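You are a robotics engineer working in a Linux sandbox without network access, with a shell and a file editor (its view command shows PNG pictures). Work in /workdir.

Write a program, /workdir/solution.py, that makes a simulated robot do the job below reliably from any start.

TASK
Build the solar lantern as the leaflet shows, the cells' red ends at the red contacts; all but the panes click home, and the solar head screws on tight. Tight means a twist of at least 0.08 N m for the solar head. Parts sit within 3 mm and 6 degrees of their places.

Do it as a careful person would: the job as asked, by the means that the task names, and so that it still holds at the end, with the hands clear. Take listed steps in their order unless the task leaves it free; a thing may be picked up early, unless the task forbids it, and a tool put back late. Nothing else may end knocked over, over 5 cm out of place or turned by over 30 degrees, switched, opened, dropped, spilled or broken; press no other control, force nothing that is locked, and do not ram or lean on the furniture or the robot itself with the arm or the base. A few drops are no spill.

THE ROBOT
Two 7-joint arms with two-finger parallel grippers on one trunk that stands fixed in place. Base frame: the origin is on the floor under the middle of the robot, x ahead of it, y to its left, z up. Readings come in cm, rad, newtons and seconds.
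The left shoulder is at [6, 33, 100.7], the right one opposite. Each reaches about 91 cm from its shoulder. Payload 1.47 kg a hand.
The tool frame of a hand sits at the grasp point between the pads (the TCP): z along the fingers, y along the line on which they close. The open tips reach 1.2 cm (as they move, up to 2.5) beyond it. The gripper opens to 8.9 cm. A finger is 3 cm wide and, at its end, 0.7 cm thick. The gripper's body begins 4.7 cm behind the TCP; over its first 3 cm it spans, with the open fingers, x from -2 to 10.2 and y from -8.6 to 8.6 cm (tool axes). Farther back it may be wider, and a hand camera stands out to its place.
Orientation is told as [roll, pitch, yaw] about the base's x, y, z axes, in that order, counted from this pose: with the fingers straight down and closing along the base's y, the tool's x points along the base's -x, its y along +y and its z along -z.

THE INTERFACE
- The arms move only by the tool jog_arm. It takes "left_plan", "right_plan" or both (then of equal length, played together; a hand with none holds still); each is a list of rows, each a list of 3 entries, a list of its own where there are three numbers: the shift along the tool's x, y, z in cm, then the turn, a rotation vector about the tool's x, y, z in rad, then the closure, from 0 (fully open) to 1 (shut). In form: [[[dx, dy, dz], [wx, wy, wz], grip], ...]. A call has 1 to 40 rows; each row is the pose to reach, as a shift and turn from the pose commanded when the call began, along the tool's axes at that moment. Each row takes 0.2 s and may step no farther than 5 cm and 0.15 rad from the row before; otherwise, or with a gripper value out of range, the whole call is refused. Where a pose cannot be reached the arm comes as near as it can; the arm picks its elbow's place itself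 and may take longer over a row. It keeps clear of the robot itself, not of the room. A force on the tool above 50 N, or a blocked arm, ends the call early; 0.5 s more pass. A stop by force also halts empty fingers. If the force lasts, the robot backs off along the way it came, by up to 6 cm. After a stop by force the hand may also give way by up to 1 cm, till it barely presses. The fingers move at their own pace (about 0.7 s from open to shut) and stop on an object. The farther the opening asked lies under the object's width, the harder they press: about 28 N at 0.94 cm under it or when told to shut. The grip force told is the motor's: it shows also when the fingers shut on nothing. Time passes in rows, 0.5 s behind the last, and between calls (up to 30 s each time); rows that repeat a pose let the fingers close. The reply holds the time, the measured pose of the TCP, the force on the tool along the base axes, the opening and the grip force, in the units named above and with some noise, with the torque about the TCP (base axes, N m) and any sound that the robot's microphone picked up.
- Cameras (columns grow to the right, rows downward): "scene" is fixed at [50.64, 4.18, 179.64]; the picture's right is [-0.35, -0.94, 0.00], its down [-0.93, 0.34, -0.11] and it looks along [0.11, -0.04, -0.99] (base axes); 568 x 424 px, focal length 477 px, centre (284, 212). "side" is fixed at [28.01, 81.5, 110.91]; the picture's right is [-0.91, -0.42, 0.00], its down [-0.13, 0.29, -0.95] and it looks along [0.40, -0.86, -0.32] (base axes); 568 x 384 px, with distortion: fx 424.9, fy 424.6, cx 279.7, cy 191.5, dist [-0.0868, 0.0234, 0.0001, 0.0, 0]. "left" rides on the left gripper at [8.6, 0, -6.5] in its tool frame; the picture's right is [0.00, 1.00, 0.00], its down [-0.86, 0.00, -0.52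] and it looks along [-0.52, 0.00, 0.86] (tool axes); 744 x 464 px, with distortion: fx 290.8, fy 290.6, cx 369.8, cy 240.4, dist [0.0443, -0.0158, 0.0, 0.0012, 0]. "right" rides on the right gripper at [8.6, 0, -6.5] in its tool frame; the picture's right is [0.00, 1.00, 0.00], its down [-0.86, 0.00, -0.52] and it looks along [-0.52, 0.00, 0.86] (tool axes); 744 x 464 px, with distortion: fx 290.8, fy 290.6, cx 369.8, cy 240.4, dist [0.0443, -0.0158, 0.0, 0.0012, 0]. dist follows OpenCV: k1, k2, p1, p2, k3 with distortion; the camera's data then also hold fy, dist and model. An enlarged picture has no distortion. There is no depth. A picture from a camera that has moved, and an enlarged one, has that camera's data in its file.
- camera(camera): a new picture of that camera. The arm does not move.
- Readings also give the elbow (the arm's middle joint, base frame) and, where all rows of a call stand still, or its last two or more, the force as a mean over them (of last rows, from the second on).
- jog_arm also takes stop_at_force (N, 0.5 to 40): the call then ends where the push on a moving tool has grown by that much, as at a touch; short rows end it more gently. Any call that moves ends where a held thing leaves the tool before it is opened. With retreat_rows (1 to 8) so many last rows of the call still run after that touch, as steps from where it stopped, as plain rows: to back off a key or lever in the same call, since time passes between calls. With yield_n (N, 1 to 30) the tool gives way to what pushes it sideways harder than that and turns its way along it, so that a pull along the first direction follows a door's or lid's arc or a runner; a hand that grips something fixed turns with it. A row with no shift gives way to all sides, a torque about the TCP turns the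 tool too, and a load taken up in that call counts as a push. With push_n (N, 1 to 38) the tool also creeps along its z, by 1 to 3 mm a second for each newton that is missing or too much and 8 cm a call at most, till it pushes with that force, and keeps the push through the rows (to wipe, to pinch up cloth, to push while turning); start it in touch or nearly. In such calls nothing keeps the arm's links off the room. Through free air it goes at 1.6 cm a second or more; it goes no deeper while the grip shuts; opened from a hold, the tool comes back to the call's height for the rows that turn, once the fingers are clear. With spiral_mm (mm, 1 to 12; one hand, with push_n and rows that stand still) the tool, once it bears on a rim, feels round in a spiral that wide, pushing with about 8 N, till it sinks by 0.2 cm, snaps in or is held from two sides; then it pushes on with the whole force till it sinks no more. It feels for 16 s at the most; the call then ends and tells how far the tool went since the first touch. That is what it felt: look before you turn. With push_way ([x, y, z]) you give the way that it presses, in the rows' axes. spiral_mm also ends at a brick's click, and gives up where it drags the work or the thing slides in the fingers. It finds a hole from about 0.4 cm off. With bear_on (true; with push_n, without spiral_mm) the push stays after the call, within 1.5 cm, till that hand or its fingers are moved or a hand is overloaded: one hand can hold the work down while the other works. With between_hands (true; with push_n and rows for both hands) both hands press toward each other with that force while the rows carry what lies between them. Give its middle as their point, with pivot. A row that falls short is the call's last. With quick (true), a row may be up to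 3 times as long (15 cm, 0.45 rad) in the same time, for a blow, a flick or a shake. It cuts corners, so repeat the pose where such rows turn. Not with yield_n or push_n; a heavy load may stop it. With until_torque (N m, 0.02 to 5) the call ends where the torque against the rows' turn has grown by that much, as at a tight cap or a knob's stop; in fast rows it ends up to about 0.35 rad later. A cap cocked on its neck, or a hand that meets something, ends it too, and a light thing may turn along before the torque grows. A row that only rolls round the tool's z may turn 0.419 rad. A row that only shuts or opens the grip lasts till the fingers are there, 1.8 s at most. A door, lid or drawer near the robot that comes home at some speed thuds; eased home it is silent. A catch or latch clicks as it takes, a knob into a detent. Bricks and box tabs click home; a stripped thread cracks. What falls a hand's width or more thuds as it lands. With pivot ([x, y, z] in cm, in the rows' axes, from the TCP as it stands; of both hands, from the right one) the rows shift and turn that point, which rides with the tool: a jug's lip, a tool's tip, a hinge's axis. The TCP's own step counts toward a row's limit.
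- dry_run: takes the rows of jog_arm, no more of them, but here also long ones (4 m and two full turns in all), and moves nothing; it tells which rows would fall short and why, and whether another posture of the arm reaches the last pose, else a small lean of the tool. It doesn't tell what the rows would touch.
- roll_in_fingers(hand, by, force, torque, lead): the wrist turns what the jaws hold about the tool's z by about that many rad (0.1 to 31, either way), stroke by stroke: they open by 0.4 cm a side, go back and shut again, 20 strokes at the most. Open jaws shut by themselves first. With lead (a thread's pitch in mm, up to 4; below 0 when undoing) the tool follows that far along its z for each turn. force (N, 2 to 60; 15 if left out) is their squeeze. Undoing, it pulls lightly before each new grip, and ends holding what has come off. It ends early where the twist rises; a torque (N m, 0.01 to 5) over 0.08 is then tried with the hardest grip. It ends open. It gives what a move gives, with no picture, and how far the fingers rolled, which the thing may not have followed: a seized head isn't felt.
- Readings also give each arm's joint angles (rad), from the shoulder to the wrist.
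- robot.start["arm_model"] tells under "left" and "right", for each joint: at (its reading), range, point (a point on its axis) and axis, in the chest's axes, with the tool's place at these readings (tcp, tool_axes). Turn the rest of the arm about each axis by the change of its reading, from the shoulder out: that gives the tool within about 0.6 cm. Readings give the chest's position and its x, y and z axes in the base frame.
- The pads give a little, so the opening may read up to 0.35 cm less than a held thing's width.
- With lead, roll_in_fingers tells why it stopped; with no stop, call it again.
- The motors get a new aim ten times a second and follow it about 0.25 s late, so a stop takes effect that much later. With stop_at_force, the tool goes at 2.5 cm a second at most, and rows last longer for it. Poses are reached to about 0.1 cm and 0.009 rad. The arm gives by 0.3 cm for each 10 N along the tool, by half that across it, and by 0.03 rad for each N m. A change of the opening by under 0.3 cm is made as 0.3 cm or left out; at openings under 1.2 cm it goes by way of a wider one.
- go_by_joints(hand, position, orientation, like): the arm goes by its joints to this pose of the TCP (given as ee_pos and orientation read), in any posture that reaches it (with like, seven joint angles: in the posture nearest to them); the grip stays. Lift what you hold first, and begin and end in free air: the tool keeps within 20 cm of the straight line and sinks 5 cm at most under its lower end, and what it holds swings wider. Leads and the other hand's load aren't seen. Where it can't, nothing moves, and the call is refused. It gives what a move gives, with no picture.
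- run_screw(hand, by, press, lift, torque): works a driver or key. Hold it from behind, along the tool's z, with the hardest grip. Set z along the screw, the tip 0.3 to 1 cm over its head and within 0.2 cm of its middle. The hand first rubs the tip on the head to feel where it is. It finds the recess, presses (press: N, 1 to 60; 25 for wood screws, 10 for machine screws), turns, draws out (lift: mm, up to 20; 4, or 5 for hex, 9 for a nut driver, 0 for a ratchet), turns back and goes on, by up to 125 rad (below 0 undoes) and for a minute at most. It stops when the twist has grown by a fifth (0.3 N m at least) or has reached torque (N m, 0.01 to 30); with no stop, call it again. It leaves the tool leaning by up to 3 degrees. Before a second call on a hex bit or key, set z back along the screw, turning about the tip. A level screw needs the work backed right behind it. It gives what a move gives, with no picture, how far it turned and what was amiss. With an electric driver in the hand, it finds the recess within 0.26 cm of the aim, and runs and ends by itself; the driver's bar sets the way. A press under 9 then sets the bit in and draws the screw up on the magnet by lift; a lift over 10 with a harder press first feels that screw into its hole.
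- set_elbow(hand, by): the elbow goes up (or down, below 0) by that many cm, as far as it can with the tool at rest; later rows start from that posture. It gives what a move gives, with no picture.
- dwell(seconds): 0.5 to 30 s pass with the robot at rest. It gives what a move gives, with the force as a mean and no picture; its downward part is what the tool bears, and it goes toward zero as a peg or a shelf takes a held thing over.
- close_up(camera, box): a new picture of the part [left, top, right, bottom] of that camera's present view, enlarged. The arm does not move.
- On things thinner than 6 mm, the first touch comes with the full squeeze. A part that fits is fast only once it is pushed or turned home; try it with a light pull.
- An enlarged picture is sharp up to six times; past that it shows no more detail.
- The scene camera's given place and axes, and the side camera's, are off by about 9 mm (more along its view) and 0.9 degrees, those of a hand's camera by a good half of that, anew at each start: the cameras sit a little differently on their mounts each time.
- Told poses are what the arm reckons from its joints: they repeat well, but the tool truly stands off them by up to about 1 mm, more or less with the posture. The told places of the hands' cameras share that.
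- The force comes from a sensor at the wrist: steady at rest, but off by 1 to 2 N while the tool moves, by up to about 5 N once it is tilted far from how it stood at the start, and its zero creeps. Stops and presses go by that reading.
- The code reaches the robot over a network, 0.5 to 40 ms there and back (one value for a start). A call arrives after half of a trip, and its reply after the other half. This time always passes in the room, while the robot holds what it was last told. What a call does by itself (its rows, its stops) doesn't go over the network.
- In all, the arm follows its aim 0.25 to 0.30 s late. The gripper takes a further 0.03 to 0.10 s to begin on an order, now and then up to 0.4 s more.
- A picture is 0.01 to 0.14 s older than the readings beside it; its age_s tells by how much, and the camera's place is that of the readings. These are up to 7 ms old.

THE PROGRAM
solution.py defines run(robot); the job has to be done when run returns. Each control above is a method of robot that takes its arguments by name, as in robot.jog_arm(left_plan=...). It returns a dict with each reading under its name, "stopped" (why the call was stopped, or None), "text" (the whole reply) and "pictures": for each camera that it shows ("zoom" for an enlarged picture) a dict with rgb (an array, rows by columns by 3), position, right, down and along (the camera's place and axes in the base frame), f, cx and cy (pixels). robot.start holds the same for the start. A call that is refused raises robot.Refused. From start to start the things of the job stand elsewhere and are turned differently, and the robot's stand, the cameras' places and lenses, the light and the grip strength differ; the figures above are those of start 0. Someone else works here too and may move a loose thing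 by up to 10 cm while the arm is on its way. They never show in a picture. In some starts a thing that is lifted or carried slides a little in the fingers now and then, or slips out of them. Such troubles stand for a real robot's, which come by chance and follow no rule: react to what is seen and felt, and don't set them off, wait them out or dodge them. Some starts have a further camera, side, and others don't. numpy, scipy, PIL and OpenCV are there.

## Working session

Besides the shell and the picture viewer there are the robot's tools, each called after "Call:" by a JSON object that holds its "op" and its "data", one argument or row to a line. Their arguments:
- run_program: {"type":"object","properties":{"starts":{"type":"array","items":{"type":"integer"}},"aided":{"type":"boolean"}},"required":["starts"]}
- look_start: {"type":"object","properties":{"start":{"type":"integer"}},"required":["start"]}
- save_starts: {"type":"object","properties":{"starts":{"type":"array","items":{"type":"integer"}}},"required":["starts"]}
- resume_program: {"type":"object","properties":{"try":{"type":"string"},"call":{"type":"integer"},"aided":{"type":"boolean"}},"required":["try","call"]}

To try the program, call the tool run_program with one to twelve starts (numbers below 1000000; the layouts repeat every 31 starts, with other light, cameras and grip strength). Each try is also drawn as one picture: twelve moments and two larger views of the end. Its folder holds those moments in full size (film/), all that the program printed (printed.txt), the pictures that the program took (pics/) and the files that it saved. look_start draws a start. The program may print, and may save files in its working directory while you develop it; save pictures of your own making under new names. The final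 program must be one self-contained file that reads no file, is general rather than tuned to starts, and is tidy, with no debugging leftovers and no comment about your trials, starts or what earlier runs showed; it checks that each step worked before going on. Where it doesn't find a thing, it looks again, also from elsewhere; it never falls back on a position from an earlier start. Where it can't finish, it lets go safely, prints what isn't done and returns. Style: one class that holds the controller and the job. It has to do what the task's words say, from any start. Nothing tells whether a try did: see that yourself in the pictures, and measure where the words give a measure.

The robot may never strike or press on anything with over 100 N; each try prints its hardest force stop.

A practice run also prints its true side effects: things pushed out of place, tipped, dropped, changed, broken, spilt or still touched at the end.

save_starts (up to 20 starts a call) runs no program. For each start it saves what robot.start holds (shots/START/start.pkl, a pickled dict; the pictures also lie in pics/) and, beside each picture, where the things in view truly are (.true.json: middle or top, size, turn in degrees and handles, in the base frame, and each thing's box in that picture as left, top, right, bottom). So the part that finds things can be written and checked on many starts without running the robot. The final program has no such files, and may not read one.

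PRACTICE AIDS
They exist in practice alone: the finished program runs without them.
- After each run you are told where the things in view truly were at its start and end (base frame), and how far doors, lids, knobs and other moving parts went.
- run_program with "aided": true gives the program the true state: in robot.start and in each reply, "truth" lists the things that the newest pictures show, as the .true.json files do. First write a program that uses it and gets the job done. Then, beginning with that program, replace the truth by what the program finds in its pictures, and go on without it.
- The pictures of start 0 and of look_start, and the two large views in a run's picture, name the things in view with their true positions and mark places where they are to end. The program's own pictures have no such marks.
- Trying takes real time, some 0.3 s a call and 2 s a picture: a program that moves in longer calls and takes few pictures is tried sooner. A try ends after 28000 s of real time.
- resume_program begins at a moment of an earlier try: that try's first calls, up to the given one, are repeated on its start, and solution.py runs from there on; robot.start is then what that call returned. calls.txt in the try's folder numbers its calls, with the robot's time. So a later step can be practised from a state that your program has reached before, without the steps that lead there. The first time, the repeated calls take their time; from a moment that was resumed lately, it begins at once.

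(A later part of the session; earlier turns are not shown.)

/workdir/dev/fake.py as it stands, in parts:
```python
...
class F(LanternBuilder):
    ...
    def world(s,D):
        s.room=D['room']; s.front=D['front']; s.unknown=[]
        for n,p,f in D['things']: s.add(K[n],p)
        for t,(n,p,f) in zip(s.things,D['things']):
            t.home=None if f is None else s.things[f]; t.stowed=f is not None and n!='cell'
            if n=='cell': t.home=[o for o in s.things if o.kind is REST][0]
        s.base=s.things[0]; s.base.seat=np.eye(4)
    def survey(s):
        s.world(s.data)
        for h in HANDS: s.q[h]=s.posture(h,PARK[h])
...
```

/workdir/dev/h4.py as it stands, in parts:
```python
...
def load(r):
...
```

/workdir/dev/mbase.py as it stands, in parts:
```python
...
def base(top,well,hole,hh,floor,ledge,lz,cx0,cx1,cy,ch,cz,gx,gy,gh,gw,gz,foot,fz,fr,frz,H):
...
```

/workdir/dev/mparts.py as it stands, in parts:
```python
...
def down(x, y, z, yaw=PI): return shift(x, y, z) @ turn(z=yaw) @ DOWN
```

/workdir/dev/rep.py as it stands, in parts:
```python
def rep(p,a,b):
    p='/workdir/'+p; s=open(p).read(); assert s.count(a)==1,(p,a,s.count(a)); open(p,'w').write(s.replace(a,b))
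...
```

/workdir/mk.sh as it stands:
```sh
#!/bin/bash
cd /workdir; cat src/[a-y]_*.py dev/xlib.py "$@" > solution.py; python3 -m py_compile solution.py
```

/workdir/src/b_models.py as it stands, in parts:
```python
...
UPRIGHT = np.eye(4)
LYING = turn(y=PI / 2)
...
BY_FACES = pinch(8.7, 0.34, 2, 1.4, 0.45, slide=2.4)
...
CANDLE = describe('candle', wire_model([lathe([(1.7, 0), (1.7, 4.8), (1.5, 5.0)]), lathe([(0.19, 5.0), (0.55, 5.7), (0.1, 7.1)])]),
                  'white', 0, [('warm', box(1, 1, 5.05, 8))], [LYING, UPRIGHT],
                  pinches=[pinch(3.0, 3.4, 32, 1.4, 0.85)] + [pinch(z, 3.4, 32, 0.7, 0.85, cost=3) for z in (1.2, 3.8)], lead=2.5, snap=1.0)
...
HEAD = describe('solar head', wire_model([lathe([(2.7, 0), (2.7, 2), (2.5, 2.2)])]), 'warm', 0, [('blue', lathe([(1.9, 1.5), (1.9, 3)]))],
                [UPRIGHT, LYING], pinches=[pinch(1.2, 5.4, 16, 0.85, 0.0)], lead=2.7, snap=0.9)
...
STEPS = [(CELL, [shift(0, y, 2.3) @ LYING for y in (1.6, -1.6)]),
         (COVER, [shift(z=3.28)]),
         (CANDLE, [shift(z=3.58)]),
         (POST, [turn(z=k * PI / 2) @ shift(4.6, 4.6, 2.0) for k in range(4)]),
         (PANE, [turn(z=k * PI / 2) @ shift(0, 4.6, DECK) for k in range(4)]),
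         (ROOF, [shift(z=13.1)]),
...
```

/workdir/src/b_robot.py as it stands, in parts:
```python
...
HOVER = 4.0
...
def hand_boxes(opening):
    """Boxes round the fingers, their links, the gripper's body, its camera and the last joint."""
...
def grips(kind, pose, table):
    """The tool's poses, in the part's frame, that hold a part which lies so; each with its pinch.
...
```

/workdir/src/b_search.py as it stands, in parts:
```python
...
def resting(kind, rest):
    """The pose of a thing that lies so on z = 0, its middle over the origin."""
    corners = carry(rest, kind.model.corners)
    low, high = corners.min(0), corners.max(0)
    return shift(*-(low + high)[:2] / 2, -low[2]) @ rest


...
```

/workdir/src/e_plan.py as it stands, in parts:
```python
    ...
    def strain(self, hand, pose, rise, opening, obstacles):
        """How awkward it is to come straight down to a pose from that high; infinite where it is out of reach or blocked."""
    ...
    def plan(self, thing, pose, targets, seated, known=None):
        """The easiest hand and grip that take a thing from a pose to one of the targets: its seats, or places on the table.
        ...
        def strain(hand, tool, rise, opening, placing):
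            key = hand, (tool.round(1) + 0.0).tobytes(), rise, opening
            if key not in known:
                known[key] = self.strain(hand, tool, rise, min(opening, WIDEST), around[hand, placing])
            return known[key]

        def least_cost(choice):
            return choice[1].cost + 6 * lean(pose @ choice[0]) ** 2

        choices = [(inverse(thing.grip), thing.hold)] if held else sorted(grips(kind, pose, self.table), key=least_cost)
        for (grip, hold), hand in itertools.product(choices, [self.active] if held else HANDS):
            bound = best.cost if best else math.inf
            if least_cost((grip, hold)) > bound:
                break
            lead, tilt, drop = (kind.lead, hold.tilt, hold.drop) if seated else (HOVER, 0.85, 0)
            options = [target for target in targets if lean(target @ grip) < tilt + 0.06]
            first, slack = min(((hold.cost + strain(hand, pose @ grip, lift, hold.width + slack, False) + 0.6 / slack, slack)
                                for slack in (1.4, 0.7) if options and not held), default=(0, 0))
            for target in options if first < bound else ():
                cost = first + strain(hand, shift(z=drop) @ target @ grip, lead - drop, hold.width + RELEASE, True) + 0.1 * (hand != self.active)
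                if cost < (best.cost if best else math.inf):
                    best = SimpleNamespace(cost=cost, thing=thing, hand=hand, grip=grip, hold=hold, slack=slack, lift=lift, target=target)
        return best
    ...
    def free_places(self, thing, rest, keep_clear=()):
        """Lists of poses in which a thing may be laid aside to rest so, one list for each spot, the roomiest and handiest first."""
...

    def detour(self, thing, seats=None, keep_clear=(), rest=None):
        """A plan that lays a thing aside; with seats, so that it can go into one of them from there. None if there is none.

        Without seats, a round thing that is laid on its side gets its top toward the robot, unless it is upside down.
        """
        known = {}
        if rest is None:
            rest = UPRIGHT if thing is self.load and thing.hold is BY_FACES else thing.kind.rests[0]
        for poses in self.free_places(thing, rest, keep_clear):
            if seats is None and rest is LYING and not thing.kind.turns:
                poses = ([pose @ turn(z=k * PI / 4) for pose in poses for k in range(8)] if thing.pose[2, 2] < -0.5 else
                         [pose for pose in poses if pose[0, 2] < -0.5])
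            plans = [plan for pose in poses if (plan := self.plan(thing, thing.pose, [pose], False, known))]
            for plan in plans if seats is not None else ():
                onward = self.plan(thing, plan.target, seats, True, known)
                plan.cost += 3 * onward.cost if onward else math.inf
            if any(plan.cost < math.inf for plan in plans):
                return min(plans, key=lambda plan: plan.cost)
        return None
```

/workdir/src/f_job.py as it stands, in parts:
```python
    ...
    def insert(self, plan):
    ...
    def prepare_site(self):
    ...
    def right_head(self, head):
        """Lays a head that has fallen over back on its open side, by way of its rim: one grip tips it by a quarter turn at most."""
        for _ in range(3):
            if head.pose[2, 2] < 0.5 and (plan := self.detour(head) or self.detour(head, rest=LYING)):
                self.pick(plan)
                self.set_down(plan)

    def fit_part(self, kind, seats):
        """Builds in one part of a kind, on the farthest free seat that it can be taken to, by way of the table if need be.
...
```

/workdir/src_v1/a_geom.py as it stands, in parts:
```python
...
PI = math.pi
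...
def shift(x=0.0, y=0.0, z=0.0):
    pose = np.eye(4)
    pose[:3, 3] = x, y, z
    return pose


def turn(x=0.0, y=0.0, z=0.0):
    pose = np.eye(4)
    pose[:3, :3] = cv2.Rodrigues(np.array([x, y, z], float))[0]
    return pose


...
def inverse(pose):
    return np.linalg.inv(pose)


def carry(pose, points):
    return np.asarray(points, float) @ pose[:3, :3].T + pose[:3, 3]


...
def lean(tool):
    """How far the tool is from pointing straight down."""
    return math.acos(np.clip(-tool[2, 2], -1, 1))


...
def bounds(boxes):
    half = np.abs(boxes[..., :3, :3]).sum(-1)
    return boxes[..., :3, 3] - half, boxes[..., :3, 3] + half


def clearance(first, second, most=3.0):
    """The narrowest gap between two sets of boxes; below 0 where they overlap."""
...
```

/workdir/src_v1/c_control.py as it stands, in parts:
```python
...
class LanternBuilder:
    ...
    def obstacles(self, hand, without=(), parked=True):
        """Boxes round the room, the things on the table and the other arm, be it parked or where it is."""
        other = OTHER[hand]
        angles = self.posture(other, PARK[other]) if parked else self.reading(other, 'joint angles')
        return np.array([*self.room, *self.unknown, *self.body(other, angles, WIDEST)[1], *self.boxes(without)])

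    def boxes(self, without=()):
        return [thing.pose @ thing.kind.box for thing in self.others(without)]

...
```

```bash
cd /workdir && tail -32 runs/045_start3/log.txt | cut -c1-190; grep -A70 "call 76" runs/045_start4/log.txt | grep -v "any solar\|cand" | cut -c1-170 | tail -42; cat dev/fake.py | head -60
```

```text
      any solar head askew [67.89 30.48 74.87] [-0.14  0.12 -0.98] 0.76 0.31
      any solar head askew [67.84 30.58 74.84] [-0.05 -0.11 -0.99] 0.79 0.31
      any solar head askew [67.85 30.55 74.9 ] [-0.04 -0.12 -0.99] 0.71 0.34
      any solar head askew [67.8  30.58 74.85] [ 0.31 -0.23 -0.92] 0.77 0.29
  seek found [67.85 30.53 75.07] [ 0. -0.  1.]  ('solar head', array([67.8, 30.6, 75.1]))
  MISHAP state [67.85 30.53 75.07] [ 0. -0.  1.] (array([67.8, 30.6, 75.1]), 0)
  MISHAP none: righted [67.85 30.53 73.97] (array([67.8, 30.6, 75.1]), 0)
PICK solar head left call 60 [67.85 30.53 73.97] -> [68.   31.   73.98] cost 0.47
    61 128s jog_ l [ 71.29  31.91 100.74] F [0.  0.1 0.1] w 6.85 g 0.0 j3 0.02  
    62 129s go_b l [67.88 30.59 83.39] F [0.1 0.1 0.2] w 6.85 g 0.1 j3 -0.02  
    63 131s jog_ l [67.85 30.48 80.6 ] F [0.2 0.4 0.3] w 6.85 g 0.1 j3 -0.01 {'stop_at_force': 8} 
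      fit solar head [18] [ 0.07  0.44 -0.   -0.   -0.    0.01] 0.04
Traceback (most recent call last):
  File "solution.py", line 1846, in run
    try: job(s)
         ~~~^^^
  File "solution.py", line 1888, in job
    drop(); s.persist(mend)
    ~~~~^^
  File "solution.py", line 1868, in drop
    plan = s.detour(head); s.pick(plan); h = plan.hand
                           ~~~~~~^^^^^^
  File "solution.py", line 1828, in pick
    log('PICK', plan.thing.kind.name, plan.hand, 'call', s.n, plan.thing.pose[:3, 3], '->', plan.target[:3, 3], 'cost', plan.cost); return super().pick(plan)
                                                                                                                                           ~~~~~~~~~~~~^^^^^^
  File "solution.py", line 1515, in pick
    self.confirm(self.look(hand, self.outline(subject), 1.5), subject, spread)
    ~~~~~~~~~~~~^^^^^^^^^^^^^^^^^^^^^^^^^^^^^^^^^^^^^^^^^^^^^^^^^^^^^^^^^^^^^^
  File "solution.py", line 1255, in confirm
    raise Mishap(f'the {thing.kind.name} is not where it was')
<run_path>.Mishap: the solar head is not where it was

    87 197s jog_ l [54.02 41.47 81.  ] F [ 0.2 -0.1  0.4] w 6.79 g 0.1 j3 -0.03 {'stop_at_force': 8} 
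      fit solar head [22] [-0.09  0.08 -0.09 -0.    0.   -0.01] 1.0
    89 198s jog_ l [53.87 41.7  80.23] F [ 0.2 -0.3  0.2] w 6.79 g 0.2 j3 -0.03  
    90 200s jog_ l [53.95 41.63 77.1 ] F [ 0.2 -0.1  0. ] w 6.79 g 0.1 j3 -0.04 {'stop_at_force': 5} 
    91 202s jog_ l [53.99 41.53 77.11] F [ 0.4 -0.1  0.2] w 5.35 g 28.3 j3 -0.04  
    92 203s jog_ l [53.95 41.55 81.08] F [ 0.  -0.4 -0.3] w 5.35 g 27.4 j3 -0.04  
    93 204s jog_ l [53.97 41.53 84.55] F [ 0.3 -0.2 -0.5] w 5.35 g 27.9 j3 -0.03  
    94 211s jog_ l [55.94 40.05 85.  ] F [ 0.3 -0.3 -0.5] w 5.33 g 27.4 j3 0.29  
    95 213s jog_ l [55.92 40.   81.52] F [ 0.3 -0.5 -0.1] w 5.33 g 27.0 j3 0.34 {'stop_at_force': 8} 
      fit solar head [23] [ 0.12 -0.08  0.05  0.    0.    0.  ] 0.88
      fit solar head [23] [ 0.11 -0.08  0.08  0.   -0.04  0.  ] 0.88
    97 215s jog_ l [55.83 39.97 79.16] F [ 0.2 -0.6 -0.1] w 5.33 g 26.8 j3 0.33 {'stop_at_force': 5} 
    98 218s jog_ l [55.82 39.92 77.44] F [ 0.3 -0.5  0.6] w 5.33 g 26.9 j3 0.32 {'stop_at_force': 3} ['stopped in row 11 (left hand): touch']
    99 219s jog_ l [55.81 39.92 77.44] F [ 0.3 -0.4  0.4] w 6.0 g 0.1 j3 0.32  
    100 221s jog_ l [55.8  39.84 83.57] F [ 0.1 -0.4  0.4] w 6.0 g 0.1 j3 0.32  
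      fit solar head [24] [ 0.1   0.07 -0.16 -0.   -0.    0.01] 0.98
  MISHAP 220.7 not righted
    102 230s jog_ l [55.82 39.82 86.61] F [ 0.2 -0.2 -0.1] w 6.0 g 0.1 j3 0.32  
    103 232s go_b l [ 48.    21.01 107.07] F [ 0.3 -0.5  0.5] w 6.0 g 0.1 j3 0.0  
    104 234s jog_ l [ 48.02  21.01 107.07] F [ 0.4 -0.7  0.3] w 8.88 g 0.0 j3 0.0  
    106 236s go_b l [ 65.95  21.01 107.07] F [ 0.5 -0.2  0.1] w 8.88 g 0.0 j3 -0.03  
    108 239s go_b l [ 37.03  44.96 112.98] F [ 0.4 -0.3  0.2] w 8.88 g 0.1 j3 0.0  
    109 242s go_b r [ 65.99 -21.01 106.98] F [0.3 0.3 0.6] w 8.88 g 0.0 j3 0.04  
    review base 0.73
    review roof 0.74
    review pane rack 0.63
    review pane 0.92
    review pane 0.66
    review pane 0.74
    review pane 0.53
    review post holder 0.72
    review post 0.0
    review post 0.0
    review post 0.75
    review post 0.75
    review cell 0.74
    review cell 0.71
    review cell rest 0.91
    review battery cover 0.63
    review solar head 0.91
  MISHAP state [53.9  39.93 76.55] [-1.   -0.01  0.  ] (array([53.8, 39.8, 76.7]), 90)
  MISHAP 242.0 not righted
"""kinematic planner test on the true layouts"""
import sys, glob, pickle, time, traceback
sys.path.insert(0,'/workdir/dev')
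exec(compile(''.join(open(f).read() for f in sorted(glob.glob('/workdir/src/[a-y]_*.py'))),'all','exec'))
np.set_printoptions(precision=2,suppress=True,linewidth=200)
K={k.name:k for k in (BASE,CELL,COVER,CANDLE,POST,PANE,ROOF,HEAD,REST,HOLDER,RACK)}
class R:
    class Refused(Exception): pass
class F(LanternBuilder):
    def __init__(s,start):
        r=R(); r.start=start; super().__init__(r); s.q={h:np.array(start[h+'_joint angles']) for h in HANDS}; s.w=dict.fromkeys(HANDS,WIDEST); s.log=[]
    def reading(s,h,n): return s.q[h]
    def tool(s,h): return s.arm(h,s.q[h])[0]
    def opening(s,h): return round(s.w[h],2)
    def fingers(s,h,w): s.w[h]=min(w,WIDEST)
    def glide(s,h,g,*a,**k):
        q=s.posture(h,g)
        if q is None: raise Mishap('glide unreachable')
        s.q[h]=q
    def swing(s,h,p,q): s.q[h]=q
    def bear(s,h,q): s.q[h]=q
    def persist(s,a,*r): return a(*r)
    def feel_table(s): pass
    def withdraw(s):
        for h in HANDS: s.park(h)
    def pick(s,p):
        s.fingers(p.hand,p.hold.width+p.slack); s.travel(p.hand,shift(z=HOVER)@p.thing.pose@p.grip); s.w[p.hand]=p.hold.width
        s.load,p.thing.grip,p.thing.stowed,p.thing.hold=p.thing,inverse(p.grip),False,p.hold
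        t=lambda T: math.acos(min(1,-(T@p.grip)[2,2]))
        s.log.append(f"{p.thing.kind.name[-4:]}{p.hand[0].upper()}"+(f"{t(p.thing.pose):.1f}/{t(p.target):.1f}" if t(p.thing.pose)+t(p.target)>.05 else '')+(f"[{p.cost:.1f}]" if p.cost>2.5 else ''))
    def set_down(s,p):
        s.travel(p.hand,shift(z=HOVER)@p.target@p.grip); s.update(p.thing,p.target); s.load=None; s.log[-1]+=f">({p.target[0,3]:.0f},{p.target[1,3]:.0f})"
    def look(s,*a): raise StopIteration
    def insert(s,p):
        s.travel(p.hand,shift(z=p.thing.kind.lead)@p.target@p.grip); s.update(p.thing,shift(z=p.thing.kind.lead)@p.target)
        if p.thing.kind is PANE:
            try: s.side_views(p.thing); s.log.append('noside')
            except StopIteration: pass
        s.glide(p.hand,shift(z=p.hold.drop)@p.target@p.grip); s.let_go(p.hand); p.thing.pose=p.target; p.thing.seat=inverse(s.base.pose)@p.target
    def world(s,D):
        s.room=D['room']; s.front=D['front']; s.unknown=[]
        for n,p,f in D['things']: s.add(K[n],p)
        for t,(n,p,f) in zip(s.things,D['things']):
            t.home=None if f is None else s.things[f]; t.stowed=f is not None and n!='cell'
            if n=='cell': t.home=[o for o in s.things if o.kind is REST][0]
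        s.base=s.things[0]; s.base.seat=np.eye(4)
    def survey(s):
        s.world(s.data)
        for h in HANDS: s.q[h]=s.posture(h,PARK[h])
if __name__=='__main__':
    st=pickle.load(open('/workdir/shots/0/start.pkl','rb'))
    import io
    for n in sys.argv[1:]:
        f=F(st); f.data=pickle.load(open(f'/workdir/dev/worlds/{n}.pkl','rb')); t0=time.time()
        with contextlib.redirect_stdout(io.StringIO()) as o: f.build()
        print(n,f"({f.data['things'][0][1][0,3]:.0f},{f.data['things'][0][1][1,3]:.0f})",*[l for l in f.log if len(l)>5],o.getvalue().strip().replace('The lantern is built.','')[:70],f'{time.time()-t0:.0f}s',flush=True)
```

```bash
cd /workdir && cat > dev/s2.py <<'E'
import sys; ARGS=sys.argv[1:]; sys.argv=['x']
exec(open('/workdir/dev/fake.py').read().split("if __name__")[0])
st=pickle.load(open('/workdir/shots/0/start.pkl','rb'))
f=F(st); f.data=pickle.load(open('/workdir/runs/045_start4/world.pkl','rb')); f.survey()
head=next(t for t in f.things if t.kind is HEAD)
for z in (0,-0.15):
  for yaw in np.arange(8)*PI/4:
    head.pose=shift(53.9,39.9,74+z)@turn(z=yaw)@resting(HEAD,LYING)
    t0=time.time(); p=f.detour(head); print(z,head.pose[:3,2],p and (p.hand,p.cost,p.target[:3,3]),time.time()-t0)
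head.pose=shift(53.9,39.9,74)@turn(z=PI)@resting(HEAD,LYING)
for g,h in grips(HEAD,head.pose,74):
    up=shift(53.9,39.9,74)
    if lean(up@g)<0.91: print(lean(head.pose@g),lean(up@g),[bounds(T@g@hand_boxes(w))[0][:,2].min() for T,w in ((head.pose,6.8),(head.pose,6.1),(up,6.0))], f.strain('left',head.pose@g,4,6.8,f.obstacles('left',[head])), f.strain('left',up@g,4,6.,f.obstacles('left',[head])))
E
python3 dev/s2.py
```

```text
0 [1. 0. 0.] ('left', np.float64(8.429688236025678), array([53., 40., 74.])) 0.1593940258026123
0 [0.71 0.71 0.  ] ('left', np.float64(8.601963816265162), array([53., 39., 74.])) 0.17951393127441406
0 [0. 1. 0.] ('left', np.float64(8.449981808051685), array([54., 39., 74.])) 0.17204928398132324
0 [-0.71  0.71  0.  ] ('left', np.float64(8.423894239951087), array([55., 39., 74.])) 0.17928361892700195
0 [-1.  0.  0.] None 1.9282875061035156
0 [-0.71 -0.71  0.  ] ('left', np.float64(8.422405269446754), array([55., 40., 74.])) 0.21959829330444336
0 [-0. -1.  0.] None 1.9658520221710205
0 [ 0.71 -0.71  0.  ] None 1.9377853870391846
-0.15 [1. 0. 0.] ('left', np.float64(8.429686190445013), array([53., 40., 74.])) 0.16776132583618164
-0.15 [0.71 0.71 0.  ] ('left', np.float64(8.60192525885183), array([53., 39., 74.])) 0.18542957305908203
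-0.15 [0. 1. 0.] ('left', np.float64(8.450546938824338), array([54., 39., 74.])) 0.18120288848876953
-0.15 [-0.71  0.71  0.  ] ('left', np.float64(8.42527600897344), array([55., 39., 74.])) 0.18199658393859863
-0.15 [-1.  0.  0.] None 1.9392046928405762
-0.15 [-0.71 -0.71  0.  ] ('left', np.float64(8.424224617290863), array([55., 40., 74.])) 0.21933341026306152
-0.15 [-0. -1.  0.] None 1.933007001876831
-0.15 [ 0.71 -0.71  0.  ] None 1.9162468910217285
0.785 0.7857963267948965 [np.float64(74.90895401254402), np.float64(74.79337976858393), np.float64(73.80891986071025)] inf inf
0.8585422184506031 0.7857963267948965 [np.float64(73.46863352905878), np.float64(73.49579605190638), np.float64(73.80891986071025)] inf inf
0.8585422184506031 0.7857963267948965 [np.float64(73.46863352905878), np.float64(73.49579605190638), np.float64(74.43023553262461)] inf 4.251453650256395
0.785 0.7857963267948965 [np.float64(74.16711789880262), np.float64(74.16711789880262), np.float64(74.43023553262461)] inf inf
0.8585422184506031 0.7857963267948965 [np.float64(73.46863352905878), np.float64(73.49579605190638), np.float64(74.43023553262461)] inf inf
0.8585422184506032 0.7857963267948965 [np.float64(73.46863352905878), np.float64(73.49579605190638), np.float64(73.80891986071025)] inf 3.89292115401081
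```

```bash
cd /workdir && python3 - <<'E'
import sys
sys.path.insert(0,'dev')
from rep import rep, fn
rep('src/e_plan.py', '''    def detour(self, thing, seats=None, keep_clear=(), rest=None):
        """A plan that lays a thing aside; with seats, so that it can go into one of them from there. None if there is none.

        Without seats, a round thing that is laid on its side gets its top toward the robot, unless it is upside down.
        """
        known = {}
        if rest is None:
            rest = UPRIGHT if thing is self.load and thing.hold is BY_FACES else thing.kind.rests[0]
        for poses in self.free_places(thing, rest, keep_clear):
            if seats is None and rest is LYING and not thing.kind.turns:
                poses = ([pose @ turn(z=k * PI / 4) for pose in poses for k in range(8)] if thing.pose[2, 2] < -0.5 else
                         [pose for pose in poses if pose[0, 2] < -0.5])
''', '''    def onto_rim(self, head):
        """A plan that stands the head on its rim, best so that it can be laid flat from there; None if there is none."""
        known, plans = {}, []
        for poses in itertools.islice(self.free_places(head, LYING), 6):
            flat = [shift(*(poses[0] @ HEAD.box)[:2, 3], self.table) @ turn(z=n * PI / 4) for n in range(8)]
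            for pose in poses:
                if plan := self.plan(head, head.pose, [pose @ turn(z=n * PI / 4) for n in range(8)], False, known):
                    onward = self.plan(head, plan.target, flat, False, known)
                    plan.cost += onward.cost if onward else 100
                    plans.append(plan)
        return min(plans, key=lambda plan: plan.cost, default=None)

    def detour(self, thing, seats=None, keep_clear=()):
        """A plan that lays a thing aside; with seats, so that it can go into one of them from there. None if there is none."""
        known = {}
        for poses in self.free_places(thing, UPRIGHT if thing is self.load and thing.hold is BY_FACES else thing.kind.rests[0], keep_clear):
            if seats is None and thing.kind is CANDLE:
                poses = [pose for pose in poses if pose[0, 2] < -0.5]
''')
rep('src/e_plan.py', "if seated else (HOVER, 0.85, 0)", "if seated else (HOVER, 0.95, 0)")
rep('src/f_job.py', "self.detour(head) or self.detour(head, rest=LYING)", "self.detour(head) or self.onto_rim(head)")
E
cat > dev/s2.py <<'E'
import sys; ARGS=sys.argv[1:]; sys.argv=['x']
exec(open('/workdir/dev/fake.py').read().split("if __name__")[0])
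st=pickle.load(open('/workdir/shots/0/start.pkl','rb'))
rng=np.random.default_rng(int(ARGS[0]))
for n in range(14):
    f=F(st); f.data=pickle.load(open(f'/workdir/dev/worlds/{rng.integers(31)}.pkl','rb')); f.survey()
    f.prepare_site()
    for kind,seats in STEPS[:-1]:
        for t,seat in zip([t for t in f.things if t.kind is kind],seats): t.seat=seat; t.pose=f.base.pose@seat; t.stowed=False
    head=next(t for t in f.things if t.kind is HEAD); f.log=[]
    a,b=head.pose[:2,3],f.base.pose[:2,3]
    for _ in range(100):
        p=a+(b-a)*rng.uniform()+rng.normal(0,7,2); rim=rng.uniform()<.5
        head.pose=shift(*p,f.table)@turn(z=rng.uniform(0,7))@resting(HEAD,LYING if rim else turn(x=PI))
        if clearance(head.pose[None]@HEAD.box,np.array(f.boxes([head])+f.room))>0.3 and carry(inverse(f.front),head.pose[:3,3])[0]>3: break
    z=head.pose[:3,2].copy(); t0=time.time()
    try: f.fit_part(HEAD,STEPS[-1][1]); r='ok'
    except Mishap as m: r=str(m)[-20:]
    print(p,z,'from lantern',np.linalg.norm(p-b).round(1),r,*f.log,f'{time.time()-t0:.0f}s',flush=True)
E
ls dev/worlds | wc -l; nproc; (python3 dev/s2.py 1 > /tmp/a1 & python3 dev/s2.py 2 > /tmp/a2 & wait); cat /tmp/a1 /tmp/a2
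```

```text
32
2
[52.79 20.35] [ 0.51 -0.86  0.  ] from lantern 23.9 ok headL[9.2]>(51,26) headL0.8/0.8[8.3]>(52,26) headL 8s
[65.88 29.69] [-0. -0. -1.] from lantern 31.9 ok headL0.8/0.8[16.4]>(59,32) headL0.8/0.8[8.2]>(59,32) headL 9s
[67.74  9.62] [-0.85 -0.53  0.  ] from lantern 16.8 ok headL[9.1]>(68,25) headL0.8/0.8[8.3]>(67,25) headL 8s
[69.08  3.26] [-0.  0. -1.] from lantern 13.0 ok headL0.8/0.8[18.2]>(59,22) headL0.8/0.8[8.4]>(59,22) headL 9s
[62.53  6.65] [-0.87  0.49  0.  ] from lantern 10.7 ok headL0.5/0.5[13.8]>(62,24) headL0.8/0.8[8.3]>(62,24) headL 9s
[61.23 26.23] [1.   0.04 0.  ] from lantern 28.1 ok headL[9.0]>(59,29) headL0.8/0.8[8.2]>(59,29) headL 9s
[66.15 -4.52] [-1.  0.  0.] from lantern 8.3 lear way for the arm 5s
[50.99  9.72] [-0.59  0.81  0.  ] from lantern 13.7 ok headL0.8/0.8[9.0]>(58,18) headL 2s
[60.91 12.09] [-0. -0. -1.] from lantern 12.1 ok headL0.8/0.8[16.8]>(56,25) headL0.8/0.8[8.4]>(56,25) headL 10s
[50.64 19.05] [0.89 0.45 0.  ] from lantern 19.3 ok headL0.8/0.8[9.0]>(52,22) headL 2s
[49.44 15.85] [-0.05  1.    0.  ] from lantern 18.5 ok headL0.8/0.8[8.4]>(51,28) headL 2s
[47.17 10.46] [-0. -0. -1.] from lantern 20.4 ok headL0.8/0.8[17.2]>(49,20) headL0.8/0.8[8.5]>(49,20) headL 11s
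[59.69 22.41] [ 0. -0. -1.] from lantern 26.4 ok headL0.8/0.8[16.7]>(61,33) headL0.8/0.8[8.2]>(61,33) headL 10s
[47.56 12.56] [0.23 0.97 0.  ] from lantern 14.3 ok headL0.8/0.8[8.5]>(48,20) headL 2s
[74.86 10.43] [-0.  0. -1.] from lantern 22.1 ok headL0.8/0.8[16.7]>(68,32) headL0.8/0.8[8.2]>(68,32) headL 9s
[55.52 19.87] [-0.28 -0.96  0.  ] from lantern 21.8 ok headL[9.3]>(53,27) headL0.8/0.8[8.3]>(53,27) headL 8s
[ 49.02 -10.99] [ 1.   -0.09  0.  ] from lantern 10.3 ok headL0.3/0.3[11.4]>(51,25) headL0.8/0.8[8.3]>(51,26) headL 12s
[72.18 28.26] [-0.48  0.88  0.  ] from lantern 29.7 ok headL0.8/0.8[8.2]>(67,27) headL 2s
[62.77 34.52] [-0.61  0.79  0.  ] from lantern 37.8 ok headL0.8/0.8[8.3]>(63,34) headL 2s
[68.77  5.35] [ 0. -0. -1.] from lantern 15.6 ok headL0.8/0.8[17.4]>(67,27) headL0.6/1.0[8.8]>(67,27) headL 9s
[70.51 -3.01] [-0.03 -1.    0.  ] from lantern 11.6 e taken to its place 11s
[58.74 14.12] [ 0.  0. -1.] from lantern 14.4 ok headL0.8/0.8[17.3]>(56,22) headL0.8/0.8[8.8]>(56,22) headL 9s
[57.07 10.3 ] [ 0.  0. -1.] from lantern 11.3 ok headL0.8/0.8[16.6]>(61,33) headL0.8/0.8[8.2]>(61,33) headL 11s
[63.04  9.71] [-0. -0. -1.] from lantern 15.5 ok headL0.8/0.8[16.8]>(66,30) headL0.8/0.8[8.2]>(66,30) headL 10s
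[74.99  0.61] [ 0. -0. -1.] from lantern 16.9 ok headL0.8/0.8[16.9]>(63,31) headL0.8/0.8[8.3]>(63,31) headL 10s
[67.62  6.25] [ 0.29 -0.96  0.  ] from lantern 18.4 ok headL[9.4]>(64,28) headL0.8/0.8[8.3]>(64,28) headL 9s
[68.78  6.88] [ 0.  0. -1.] from lantern 16.8 ok headL0.8/0.8[17.1]>(62,22) headL0.8/0.8[8.4]>(62,22) headL 8s
[58.06 12.9 ] [-0.  0. -1.] from lantern 18.9 ok headL0.8/0.8[17.1]>(59,22) headL0.8/0.8[8.4]>(59,22) headL 9s
```

```bash
cd /workdir && grep -A42 "MISHAP state" runs/045_start1/log.txt | head -44 | cut -c1-170; sed -i 's/        drop(); s.persist(mend)/        s.persist(drop); s.persist(mend)/' dev/s1.py; ./mk.sh dev/s1.py
```

```text
  MISHAP state [57.95 41.09 75.04] [-0. -0. -1.] (array([58. , 41.1, 75.1]), 180)
PICK solar head left call 60 [57.95 41.09 76.14] -> [57.22 39.22 76.64] cost 8.33
    61 131s jog_ l [ 66.9   37.45 100.7 ] F [-0.2  0.1  0.2] w 6.76 g 0.1 j3 0.02  
    62 134s go_b l [57.98 40.35 84.  ] F [ 0.7 -0.3  1.7] w 6.76 g 0.0 j3 -0.01  
    63 136s jog_ l [57.97 40.41 80.86] F [ 0.6 -0.6  1.8] w 6.76 g 0.1 j3 -0.02 {'stop_at_force': 8} 
      fit solar head [18] [ 0.1  -0.08 -0.1  -0.    0.    0.01] 1.0
    65 137s jog_ l [58.02 40.48 80.19] F [ 1.  -0.1  1.6] w 6.76 g 0.1 j3 -0.02  
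    66 139s jog_ l [58.05 40.4  77.04] F [ 0.5 -0.1  2. ] w 6.76 g 0.0 j3 -0.03 {'stop_at_force': 5} 
    67 141s jog_ l [58.04 40.41 77.04] F [ 0.5 -0.2  2. ] w 5.4 g 27.2 j3 -0.03  
    68 142s jog_ l [58.03 40.43 81.03] F [0.4 0.  1. ] w 5.4 g 27.3 j3 -0.03  
    69 143s jog_ l [58.01 40.32 84.44] F [ 0.8 -0.2  1.1] w 5.4 g 27.8 j3 -0.02  
    70 148s jog_ l [59.34 41.28 85.69] F [ 0.8 -0.2  1.8] w 5.4 g 27.4 j3 0.07  
    71 152s jog_ l [56.69 38.72 84.87] F [0.8 0.8 1.7] w 5.4 g 27.9 j3 0.07  
    72 154s jog_ l [56.66 38.68 81.37] F [1.2 0.5 1.5] w 5.4 g 27.8 j3 0.07 {'stop_at_force': 8} 
      fit solar head [19] [ 0.09  0.02 -0.02 -0.   -0.   -0.  ] 0.88
      fit solar head [19] [ 0.09  0.01  0.   -0.   -0.04 -0.  ] 0.9
    74 156s jog_ l [56.75 38.65 78.94] F [1.2 0.5 1.2] w 5.4 g 27.9 j3 0.07 {'stop_at_force': 5} 
    75 159s jog_ l [56.71 38.72 77.36] F [1.3 0.4 2.1] w 5.4 g 27.9 j3 0.07 {'stop_at_force': 3} ['stopped in row 11 (left hand): touch']
    76 160s jog_ l [56.7  38.72 77.36] F [1.1 0.6 1.8] w 6.01 g 0.1 j3 0.07  
    77 162s jog_ l [56.66 38.68 83.56] F [0.7 0.7 1.6] w 6.01 g 0.2 j3 0.07  
      fit solar head [20] [ 0.    0.03 -0.1   0.   -0.    0.01] 1.0
PICK solar head left call 78 [57.2  39.24 76.53] -> [57.   39.   73.94] cost 8.4
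    79 163s jog_ l [56.68 38.68 83.56] F [0.8 0.7 1.5] w 6.8 g 0.0 j3 0.07  
    80 164s jog_ l [56.69 38.71 84.86] F [0.7 0.4 1.4] w 6.8 g 0.1 j3 0.07  
    81 167s go_b l [59.35 41.48 84.65] F [-1.8 -1.5 -2.5] w 6.8 g 0.2 j3 0.0  
    82 169s jog_ l [59.33 41.41 81.31] F [-1.5 -1.2 -1.9] w 6.8 g 0.1 j3 0.0 {'stop_at_force': 8} 
      fit solar head [21] [ 0.24  0.    0.06 -0.    0.    0.01] 0.85
    84 170s jog_ l [59.57 41.55 80.47] F [-1.9 -1.4 -2.1] w 6.8 g 0.0 j3 0.0  
    85 172s jog_ l [59.49 41.59 77.31] F [-2.  -1.3 -2. ] w 6.8 g 0.1 j3 0.0 {'stop_at_force': 5} 
    86 174s jog_ l [59.5  41.6  77.32] F [-1.8 -1.4 -2. ] w 5.4 g 28.3 j3 0.0  
    87 175s jog_ l [59.51 41.6  81.31] F [-2.2 -2.  -2. ] w 5.4 g 28.2 j3 0.0  
    88 177s jog_ l [59.53 41.58 84.88] F [-2.1 -1.2 -2.3] w 5.4 g 27.4 j3 0.01  
    89 182s jog_ l [56.98 38.2  84.47] F [ 0.4 -0.4  1.2] w 5.4 g 28.2 j3 -0.56  
    90 184s jog_ l [56.97 38.3  81.02] F [ 0.3 -0.2  1.3] w 5.4 g 27.9 j3 -0.55 {'stop_at_force': 8} 
      fit solar head [22] [ 0.04  0.02 -0.02  0.   -0.    0.  ] 0.96
      fit solar head [22] [ 0.03  0.02 -0.    0.   -0.02  0.  ] 0.96
    92 186s jog_ l [57.01 38.29 78.43] F [-0.1 -0.1  1.5] w 5.4 g 28.2 j3 -0.54 {'stop_at_force': 5} 
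    93 189s jog_ l [56.99 38.24 77.16] F [ 0.8 -0.3  2.2] w 5.4 g 27.8 j3 -0.54 {'stop_at_force': 3} ['stopped in row 10 (left hand): touch']
    94 190s jog_ l [57.01 38.24 77.17] F [ 0.3 -0.3  1.7] w 6.01 g 0.1 j3 -0.53  
    95 191s jog_ l [56.95 38.26 81.14] F [ 0.6 -0.3  1.6] w 6.01 g 0.0 j3 -0.55  
      fit solar head [23] [-0.01  0.05  0.17  0.    0.    0.01] 0.97
  MISHAP none: righted [57.01 38.95 74.11] (array([57.1, 38.9, 75.1]), 0)
PICK solar head left call 96 [57.01 38.95 74.11] -> [57.   39.   73.94] cost 0.55
--
```

Call:
{"op": "run_program", "data": {
  "starts": [2,4,7,8,9,10],
  "aided": true
}}

```text
start 2: the program ran to its end; ended at 391 s after 195 calls; force stops 0; side effects: none; picture: runs/046_start2/film.png
truly, at the start (base frame, cm): lantern base middle [69.4, -10.1, 75.8], turned -92.0 degrees; lantern pane middle [68.7, -31.6, 79.6], turned 34.0 degrees; lantern pane middle [71.2, -35.2, 79.6], turned 34.0 degrees; lantern pane middle [73.7, -38.8, 79.6], turned 34.0 degrees; lantern pane middle [76.2, -42.5, 79.6], turned 34.0 degrees; rechargeable cell middle [55.6, 5.4, 75.2], turned -80.0 degrees; rechargeable cell middle [59.7, 6.1, 75.2], turned -80.0 degrees; battery cover middle [56.0, -5.5, 74.9], turned 141.0 degrees; electric candle middle [83.1, -13.2, 75.7], turned 156.0 degrees; corner post middle [55.9, -28.8, 80.6], turned -88.0 degrees; corner post middle [56.1, -33.6, 80.6], turned -88.0 degrees; corner post middle [56.3, -38.4, 80.6], turned -88.0 degrees; corner post middle [56.5, -43.2, 80.6], turned -88.0 degrees; lantern roof middle [72.1, 7.6, 77.0], turned 9.0 degrees; solar head middle [60.5, 21.8, 75.1], turned 0.0 degrees; post holder middle [56.2, -36.0, 75.1], turned -88.0 degrees
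truly, at the end (base frame, cm): lantern base middle [69.4, -10.1, 75.8], turned -92.0 degrees; lantern pane middle [68.7, -31.6, 79.6], turned 34.0 degrees; lantern pane middle [71.2, -35.2, 79.6], turned 34.0 degrees; lantern pane middle [73.7, -38.8, 79.6], turned 34.0 degrees; lantern pane middle [76.2, -42.5, 79.6], turned 34.0 degrees; rechargeable cell middle [55.6, 5.4, 75.2], turned -80.0 degrees; rechargeable cell middle [59.7, 6.1, 75.2], turned -80.0 degrees; battery cover middle [56.0, -5.5, 74.9], turned 141.0 degrees; electric candle middle [83.1, -13.2, 75.7], turned 156.0 degrees; corner post middle [55.9, -28.8, 80.6], turned -88.0 degrees; corner post middle [56.1, -33.6, 80.6], turned -88.0 degrees; corner post middle [56.3, -38.4, 80.6], turned -88.0 degrees; corner post middle [56.5, -43.2, 80.6], turned -88.0 degrees; lantern roof middle [72.1, 7.6, 77.0], turned 9.0 degrees; solar head middle [74.3, 21.5, 75.1], turned -53.0 degrees; post holder middle [56.2, -36.0, 75.1], turned -88.0 degrees

start 4: the program ran to its end; ended at 409 s after 202 calls; force stops 0; side effects: none; picture: runs/046_start4/film.png
truly, at the start (base frame, cm): lantern base middle [65.9, 5.1, 75.8], turned -136.0 degrees; lantern pane middle [64.5, -15.8, 79.6], turned -1.0 degrees; lantern pane middle [64.4, -20.2, 79.6], turned -1.0 degrees; lantern pane middle [64.3, -24.6, 79.6], turned -1.0 degrees; lantern pane middle [64.2, -29.0, 79.6], turned -1.0 degrees; rechargeable cell middle [44.9, 12.6, 75.2], turned -88.0 degrees; rechargeable cell middle [49.1, 12.7, 75.2], turned -88.0 degrees; battery cover middle [46.4, -5.9, 74.9], turned -20.0 degrees; electric candle middle [47.2, 24.1, 75.7], turned -116.0 degrees; corner post middle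 [53.9, -26.5, 80.6], turned -98.0 degrees; corner post middle [53.3, -31.3, 80.6], turned -98.0 degrees; corner post middle [52.6, -36.1, 80.6], turned -98.0 degrees; corner post middle [52.0, -40.8, 80.6], turned -98.0 degrees; lantern roof middle [61.6, 22.9, 77.0], turned 95.0 degrees; solar head middle [49.2, 35.8, 75.1], turned -165.0 degrees; post holder middle [52.9, -33.7, 75.1], turned -98.0 degrees
truly, at the end (base frame, cm): lantern base middle [65.9, 5.1, 75.8], turned -136.0 degrees; lantern pane middle [64.5, -15.8, 79.6], turned -1.0 degrees; lantern pane middle [64.4, -20.2, 79.6], turned -1.0 degrees; lantern pane middle [64.3, -24.6, 79.6], turned -1.0 degrees; lantern pane middle [64.2, -29.0, 79.6], turned -1.0 degrees; rechargeable cell middle [44.9, 12.6, 75.2], turned -88.0 degrees; rechargeable cell middle [49.1, 12.7, 75.2], turned -88.0 degrees; battery cover middle [46.4, -5.9, 74.9], turned -20.0 degrees; electric candle middle [47.2, 24.1, 75.7], turned -116.0 degrees; corner post middle [53.9, -26.5, 80.6], turned -98.0 degrees; corner post middle [53.3, -31.3, 80.6], turned -98.0 degrees; corner post middle [52.6, -36.1, 80.6], turned -98.0 degrees; corner post middle [52.0, -40.8, 80.6], turned -98.0 degrees; lantern roof middle [61.6, 22.9, 77.0], turned 95.0 degrees; solar head middle [61.9, 39.2, 75.1], turned 82.0 degrees; post holder middle [52.9, -33.7, 75.1], turned -98.0 degrees

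start 7: the program ran to its end; ended at 324 s after 161 calls; force stops 0; side effects: none; picture: runs/046_start7/film.png
truly, at the start (base frame, cm): lantern base middle [67.5, -7.0, 75.8], turned -7.0 degrees; lantern pane middle [66.6, -20.9, 79.6], turned -1.0 degrees; lantern pane middle [66.6, -25.3, 79.6], turned -1.0 degrees; lantern pane middle [66.5, -29.7, 79.6], turned -1.0 degrees; lantern pane middle [66.4, -34.1, 79.6], turned -1.0 degrees; rechargeable cell middle [44.5, 17.6, 75.2], turned -76.0 degrees; rechargeable cell middle [48.6, 18.6, 75.2], turned -76.0 degrees; battery cover middle [47.8, -3.3, 74.9], turned 118.0 degrees; electric candle middle [54.9, 12.5, 75.7], turned 67.0 degrees; corner post middle [46.3, -24.3, 80.6], turned -52.0 degrees; corner post middle [49.3, -28.1, 80.6], turned -52.0 degrees; corner post middle [52.3, -31.9, 80.6], turned -52.0 degrees; corner post middle [55.2, -35.6, 80.6], turned -52.0 degrees; lantern roof middle [68.0, 22.1, 77.0], turned 105.0 degrees; solar head middle [63.1, 9.3, 75.1], turned -161.0 degrees; post holder middle [50.8, -30.0, 75.1], turned -52.0 degrees
truly, at the end (base frame, cm): lantern base middle [67.5, -7.0, 75.8], turned -7.0 degrees; lantern pane middle [66.6, -20.9, 79.6], turned -1.0 degrees; lantern pane middle [66.6, -25.3, 79.6], turned -1.0 degrees; lantern pane middle [66.5, -29.7, 79.6], turned -1.0 degrees; lantern pane middle [66.4, -34.1, 79.6], turned -1.0 degrees; rechargeable cell middle [44.5, 17.6, 75.2], turned -76.0 degrees; rechargeable cell middle [48.6, 18.6, 75.2], turned -76.0 degrees; battery cover middle [47.8, -3.3, 74.9], turned 118.0 degrees; electric candle middle [54.9, 12.5, 75.7], turned 67.0 degrees; corner post middle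 [46.3, -24.3, 80.6], turned -52.0 degrees; corner post middle [49.3, -28.1, 80.6], turned -52.0 degrees; corner post middle [52.3, -31.9, 80.6], turned -52.0 degrees; corner post middle [55.2, -35.6, 80.6], turned -52.0 degrees; lantern roof middle [68.0, 22.1, 77.0], turned 105.0 degrees; solar head middle [65.3, 37.0, 75.1], turned -87.0 degrees; post holder middle [50.8, -30.0, 75.1], turned -52.0 degrees

start 8: the program ran to its end; ended at 326 s after 163 calls; force stops 0; side effects: none; picture: runs/046_start8/film.png
truly, at the start (base frame, cm): lantern base middle [58.5, -1.7, 75.8], turned -93.0 degrees; lantern pane middle [58.1, -20.7, 79.6], turned 1.0 degrees; lantern pane middle [58.2, -25.1, 79.6], turned 1.0 degrees; lantern pane middle [58.2, -29.5, 79.6], turned 1.0 degrees; lantern pane middle [58.3, -33.9, 79.6], turned 1.0 degrees; rechargeable cell middle [45.5, 19.6, 75.2], turned -107.0 degrees; rechargeable cell middle [49.5, 18.4, 75.2], turned -107.0 degrees; battery cover middle [45.2, -2.2, 74.9], turned 65.0 degrees; electric candle middle [58.1, -13.8, 75.7], turned 9.0 degrees; corner post middle [46.5, -16.5, 80.6], turned -89.0 degrees; corner post middle [46.6, -21.3, 80.6], turned -89.0 degrees; corner post middle [46.6, -26.1, 80.6], turned -89.0 degrees; corner post middle [46.7, -30.9, 80.6], turned -89.0 degrees; lantern roof middle [69.7, 15.3, 77.0], turned 94.0 degrees; solar head middle [57.7, 30.2, 75.1], turned 175.0 degrees; post holder middle [46.6, -23.7, 75.1], turned -89.0 degrees
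truly, at the end (base frame, cm): lantern base middle [58.5, -1.7, 75.8], turned -93.0 degrees; lantern pane middle [58.1, -20.7, 79.6], turned 1.0 degrees; lantern pane middle [58.2, -25.1, 79.6], turned 1.0 degrees; lantern pane middle [58.2, -29.5, 79.6], turned 1.0 degrees; lantern pane middle [58.3, -33.9, 79.6], turned 1.0 degrees; rechargeable cell middle [45.5, 19.6, 75.2], turned -107.0 degrees; rechargeable cell middle [49.5, 18.4, 75.2], turned -107.0 degrees; battery cover middle [45.2, -2.2, 74.9], turned 65.0 degrees; electric candle middle [58.1, -13.8, 75.7], turned 9.0 degrees; corner post middle [46.5, -16.5, 80.6], turned -89.0 degrees; corner post middle [46.6, -21.3, 80.6], turned -89.0 degrees; corner post middle [46.6, -26.1, 80.6], turned -89.0 degrees; corner post middle [46.7, -30.9, 80.6], turned -89.0 degrees; lantern roof middle [69.7, 15.3, 77.0], turned 94.0 degrees; solar head middle [68.4, 35.5, 75.1], turned 120.0 degrees; post holder middle [46.6, -23.7, 75.1], turned -89.0 degrees

start 9: the program ran to its end; ended at 444 s after 216 calls; force stops 0; side effects: none; picture: runs/046_start9/film.png
truly, at the start (base frame, cm): lantern base middle [67.9, 7.9, 75.8], turned -25.0 degrees; lantern pane middle [62.5, -19.6, 79.6], turned -1.0 degrees; lantern pane middle [62.4, -24.0, 79.6], turned -1.0 degrees; lantern pane middle [62.3, -28.4, 79.6], turned -1.0 degrees; lantern pane middle [62.3, -32.7, 79.6], turned -1.0 degrees; rechargeable cell middle [49.7, 12.0, 75.2], turned -86.0 degrees; rechargeable cell middle [53.9, 12.3, 75.2], turned -86.0 degrees; battery cover middle [50.9, -5.2, 74.9], turned -77.0 degrees; electric candle middle [61.6, -9.3, 75.7], turned 69.0 degrees; corner post middle [51.3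, -22.1, 80.6], turned -92.0 degrees; corner post middle [51.2, -26.9, 80.6], turned -92.0 degrees; corner post middle [51.0, -31.7, 80.6], turned -92.0 degrees; corner post middle [50.9, -36.5, 80.6], turned -92.0 degrees; lantern roof middle [69.0, 35.3, 77.0], turned -13.0 degrees; solar head middle [51.5, 22.8, 75.1], turned 119.0 degrees; post holder middle [51.1, -29.3, 75.1], turned -92.0 degrees
truly, at the end (base frame, cm): lantern base middle [67.9, 7.9, 75.8], turned -25.0 degrees; lantern pane middle [62.5, -19.6, 79.6], turned -1.0 degrees; lantern pane middle [62.4, -24.0, 79.6], turned -1.0 degrees; lantern pane middle [62.3, -28.4, 79.6], turned -1.0 degrees; lantern pane middle [62.3, -32.7, 79.6], turned -1.0 degrees; rechargeable cell middle [49.7, 12.0, 75.2], turned -86.0 degrees; rechargeable cell middle [53.9, 12.3, 75.2], turned -86.0 degrees; battery cover middle [50.9, -5.2, 74.9], turned -77.0 degrees; electric candle middle [61.6, -9.3, 75.7], turned 69.0 degrees; corner post middle [51.3, -22.1, 80.6], turned -92.0 degrees; corner post middle [51.2, -26.9, 80.6], turned -92.0 degrees; corner post middle [51.0, -31.7, 80.6], turned -92.0 degrees; corner post middle [50.9, -36.5, 80.6], turned -92.0 degrees; lantern roof middle [69.0, 35.3, 77.0], turned -13.0 degrees; solar head middle [51.8, 36.7, 75.1], turned 19.0 degrees; post holder middle [51.1, -29.3, 75.1], turned -92.0 degrees

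start 10: the program ran to its end; ended at 446 s after 216 calls; force stops 0; side effects: none; picture: runs/046_start10/film.png
truly, at the start (base frame, cm): lantern base middle [61.7, -6.3, 75.8], turned 79.0 degrees; lantern pane middle [62.2, -24.0, 79.6], turned -9.0 degrees; lantern pane middle [61.5, -28.3, 79.6], turned -9.0 degrees; lantern pane middle [60.8, -32.7, 79.6], turned -9.0 degrees; lantern pane middle [60.2, -37.0, 79.6], turned -9.0 degrees; rechargeable cell middle [44.3, 16.0, 75.2], turned -81.0 degrees; rechargeable cell middle [48.5, 16.6, 75.2], turned -81.0 degrees; battery cover middle [45.1, 5.7, 74.9], turned 167.0 degrees; electric candle middle [44.9, -9.6, 75.7], turned -18.0 degrees; corner post middle [47.3, -18.4, 80.6], turned -91.0 degrees; corner post middle [47.2, -23.2, 80.6], turned -91.0 degrees; corner post middle [47.1, -28.0, 80.6], turned -91.0 degrees; corner post middle [47.1, -32.8, 80.6], turned -91.0 degrees; lantern roof middle [64.1, 15.3, 77.0], turned -26.0 degrees; solar head middle [64.1, 29.1, 75.1], turned -93.0 degrees; cell rest middle [46.4, 16.3, 74.4], turned -81.0 degrees
truly, at the end (base frame, cm): lantern base middle [61.7, -6.3, 75.8], turned 79.0 degrees; lantern pane middle [62.2, -24.0, 79.6], turned -9.0 degrees; lantern pane middle [61.5, -28.3, 79.6], turned -9.0 degrees; lantern pane middle [60.8, -32.7, 79.6], turned -9.0 degrees; lantern pane middle [60.2, -37.0, 79.6], turned -9.0 degrees; rechargeable cell middle [44.3, 16.0, 75.2], turned -81.0 degrees; rechargeable cell middle [48.5, 16.6, 75.2], turned -81.0 degrees; battery cover middle [45.1, 5.7, 74.9], turned 167.0 degrees; electric candle middle [44.9, -9.6, 75.7], turned -18.0 degrees; corner post middle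 [47.3, -18.4, 80.6], turned -91.0 degrees; corner post middle [47.2, -23.2, 80.6], turned -91.0 degrees; corner post middle [47.1, -28.0, 80.6], turned -91.0 degrees; corner post middle [47.1, -32.8, 80.6], turned -91.0 degrees; lantern roof middle [64.1, 15.3, 77.0], turned -26.0 degrees; solar head middle [47.1, 57.0, 75.1], turned 132.0 degrees; red shade middle [71.5, 58.0, 74.8], turned -90.0 degrees
EXC Mishap('stopped in row 4 (left hand): the held thing left the tool; the commanded pose is now the measured one')
```

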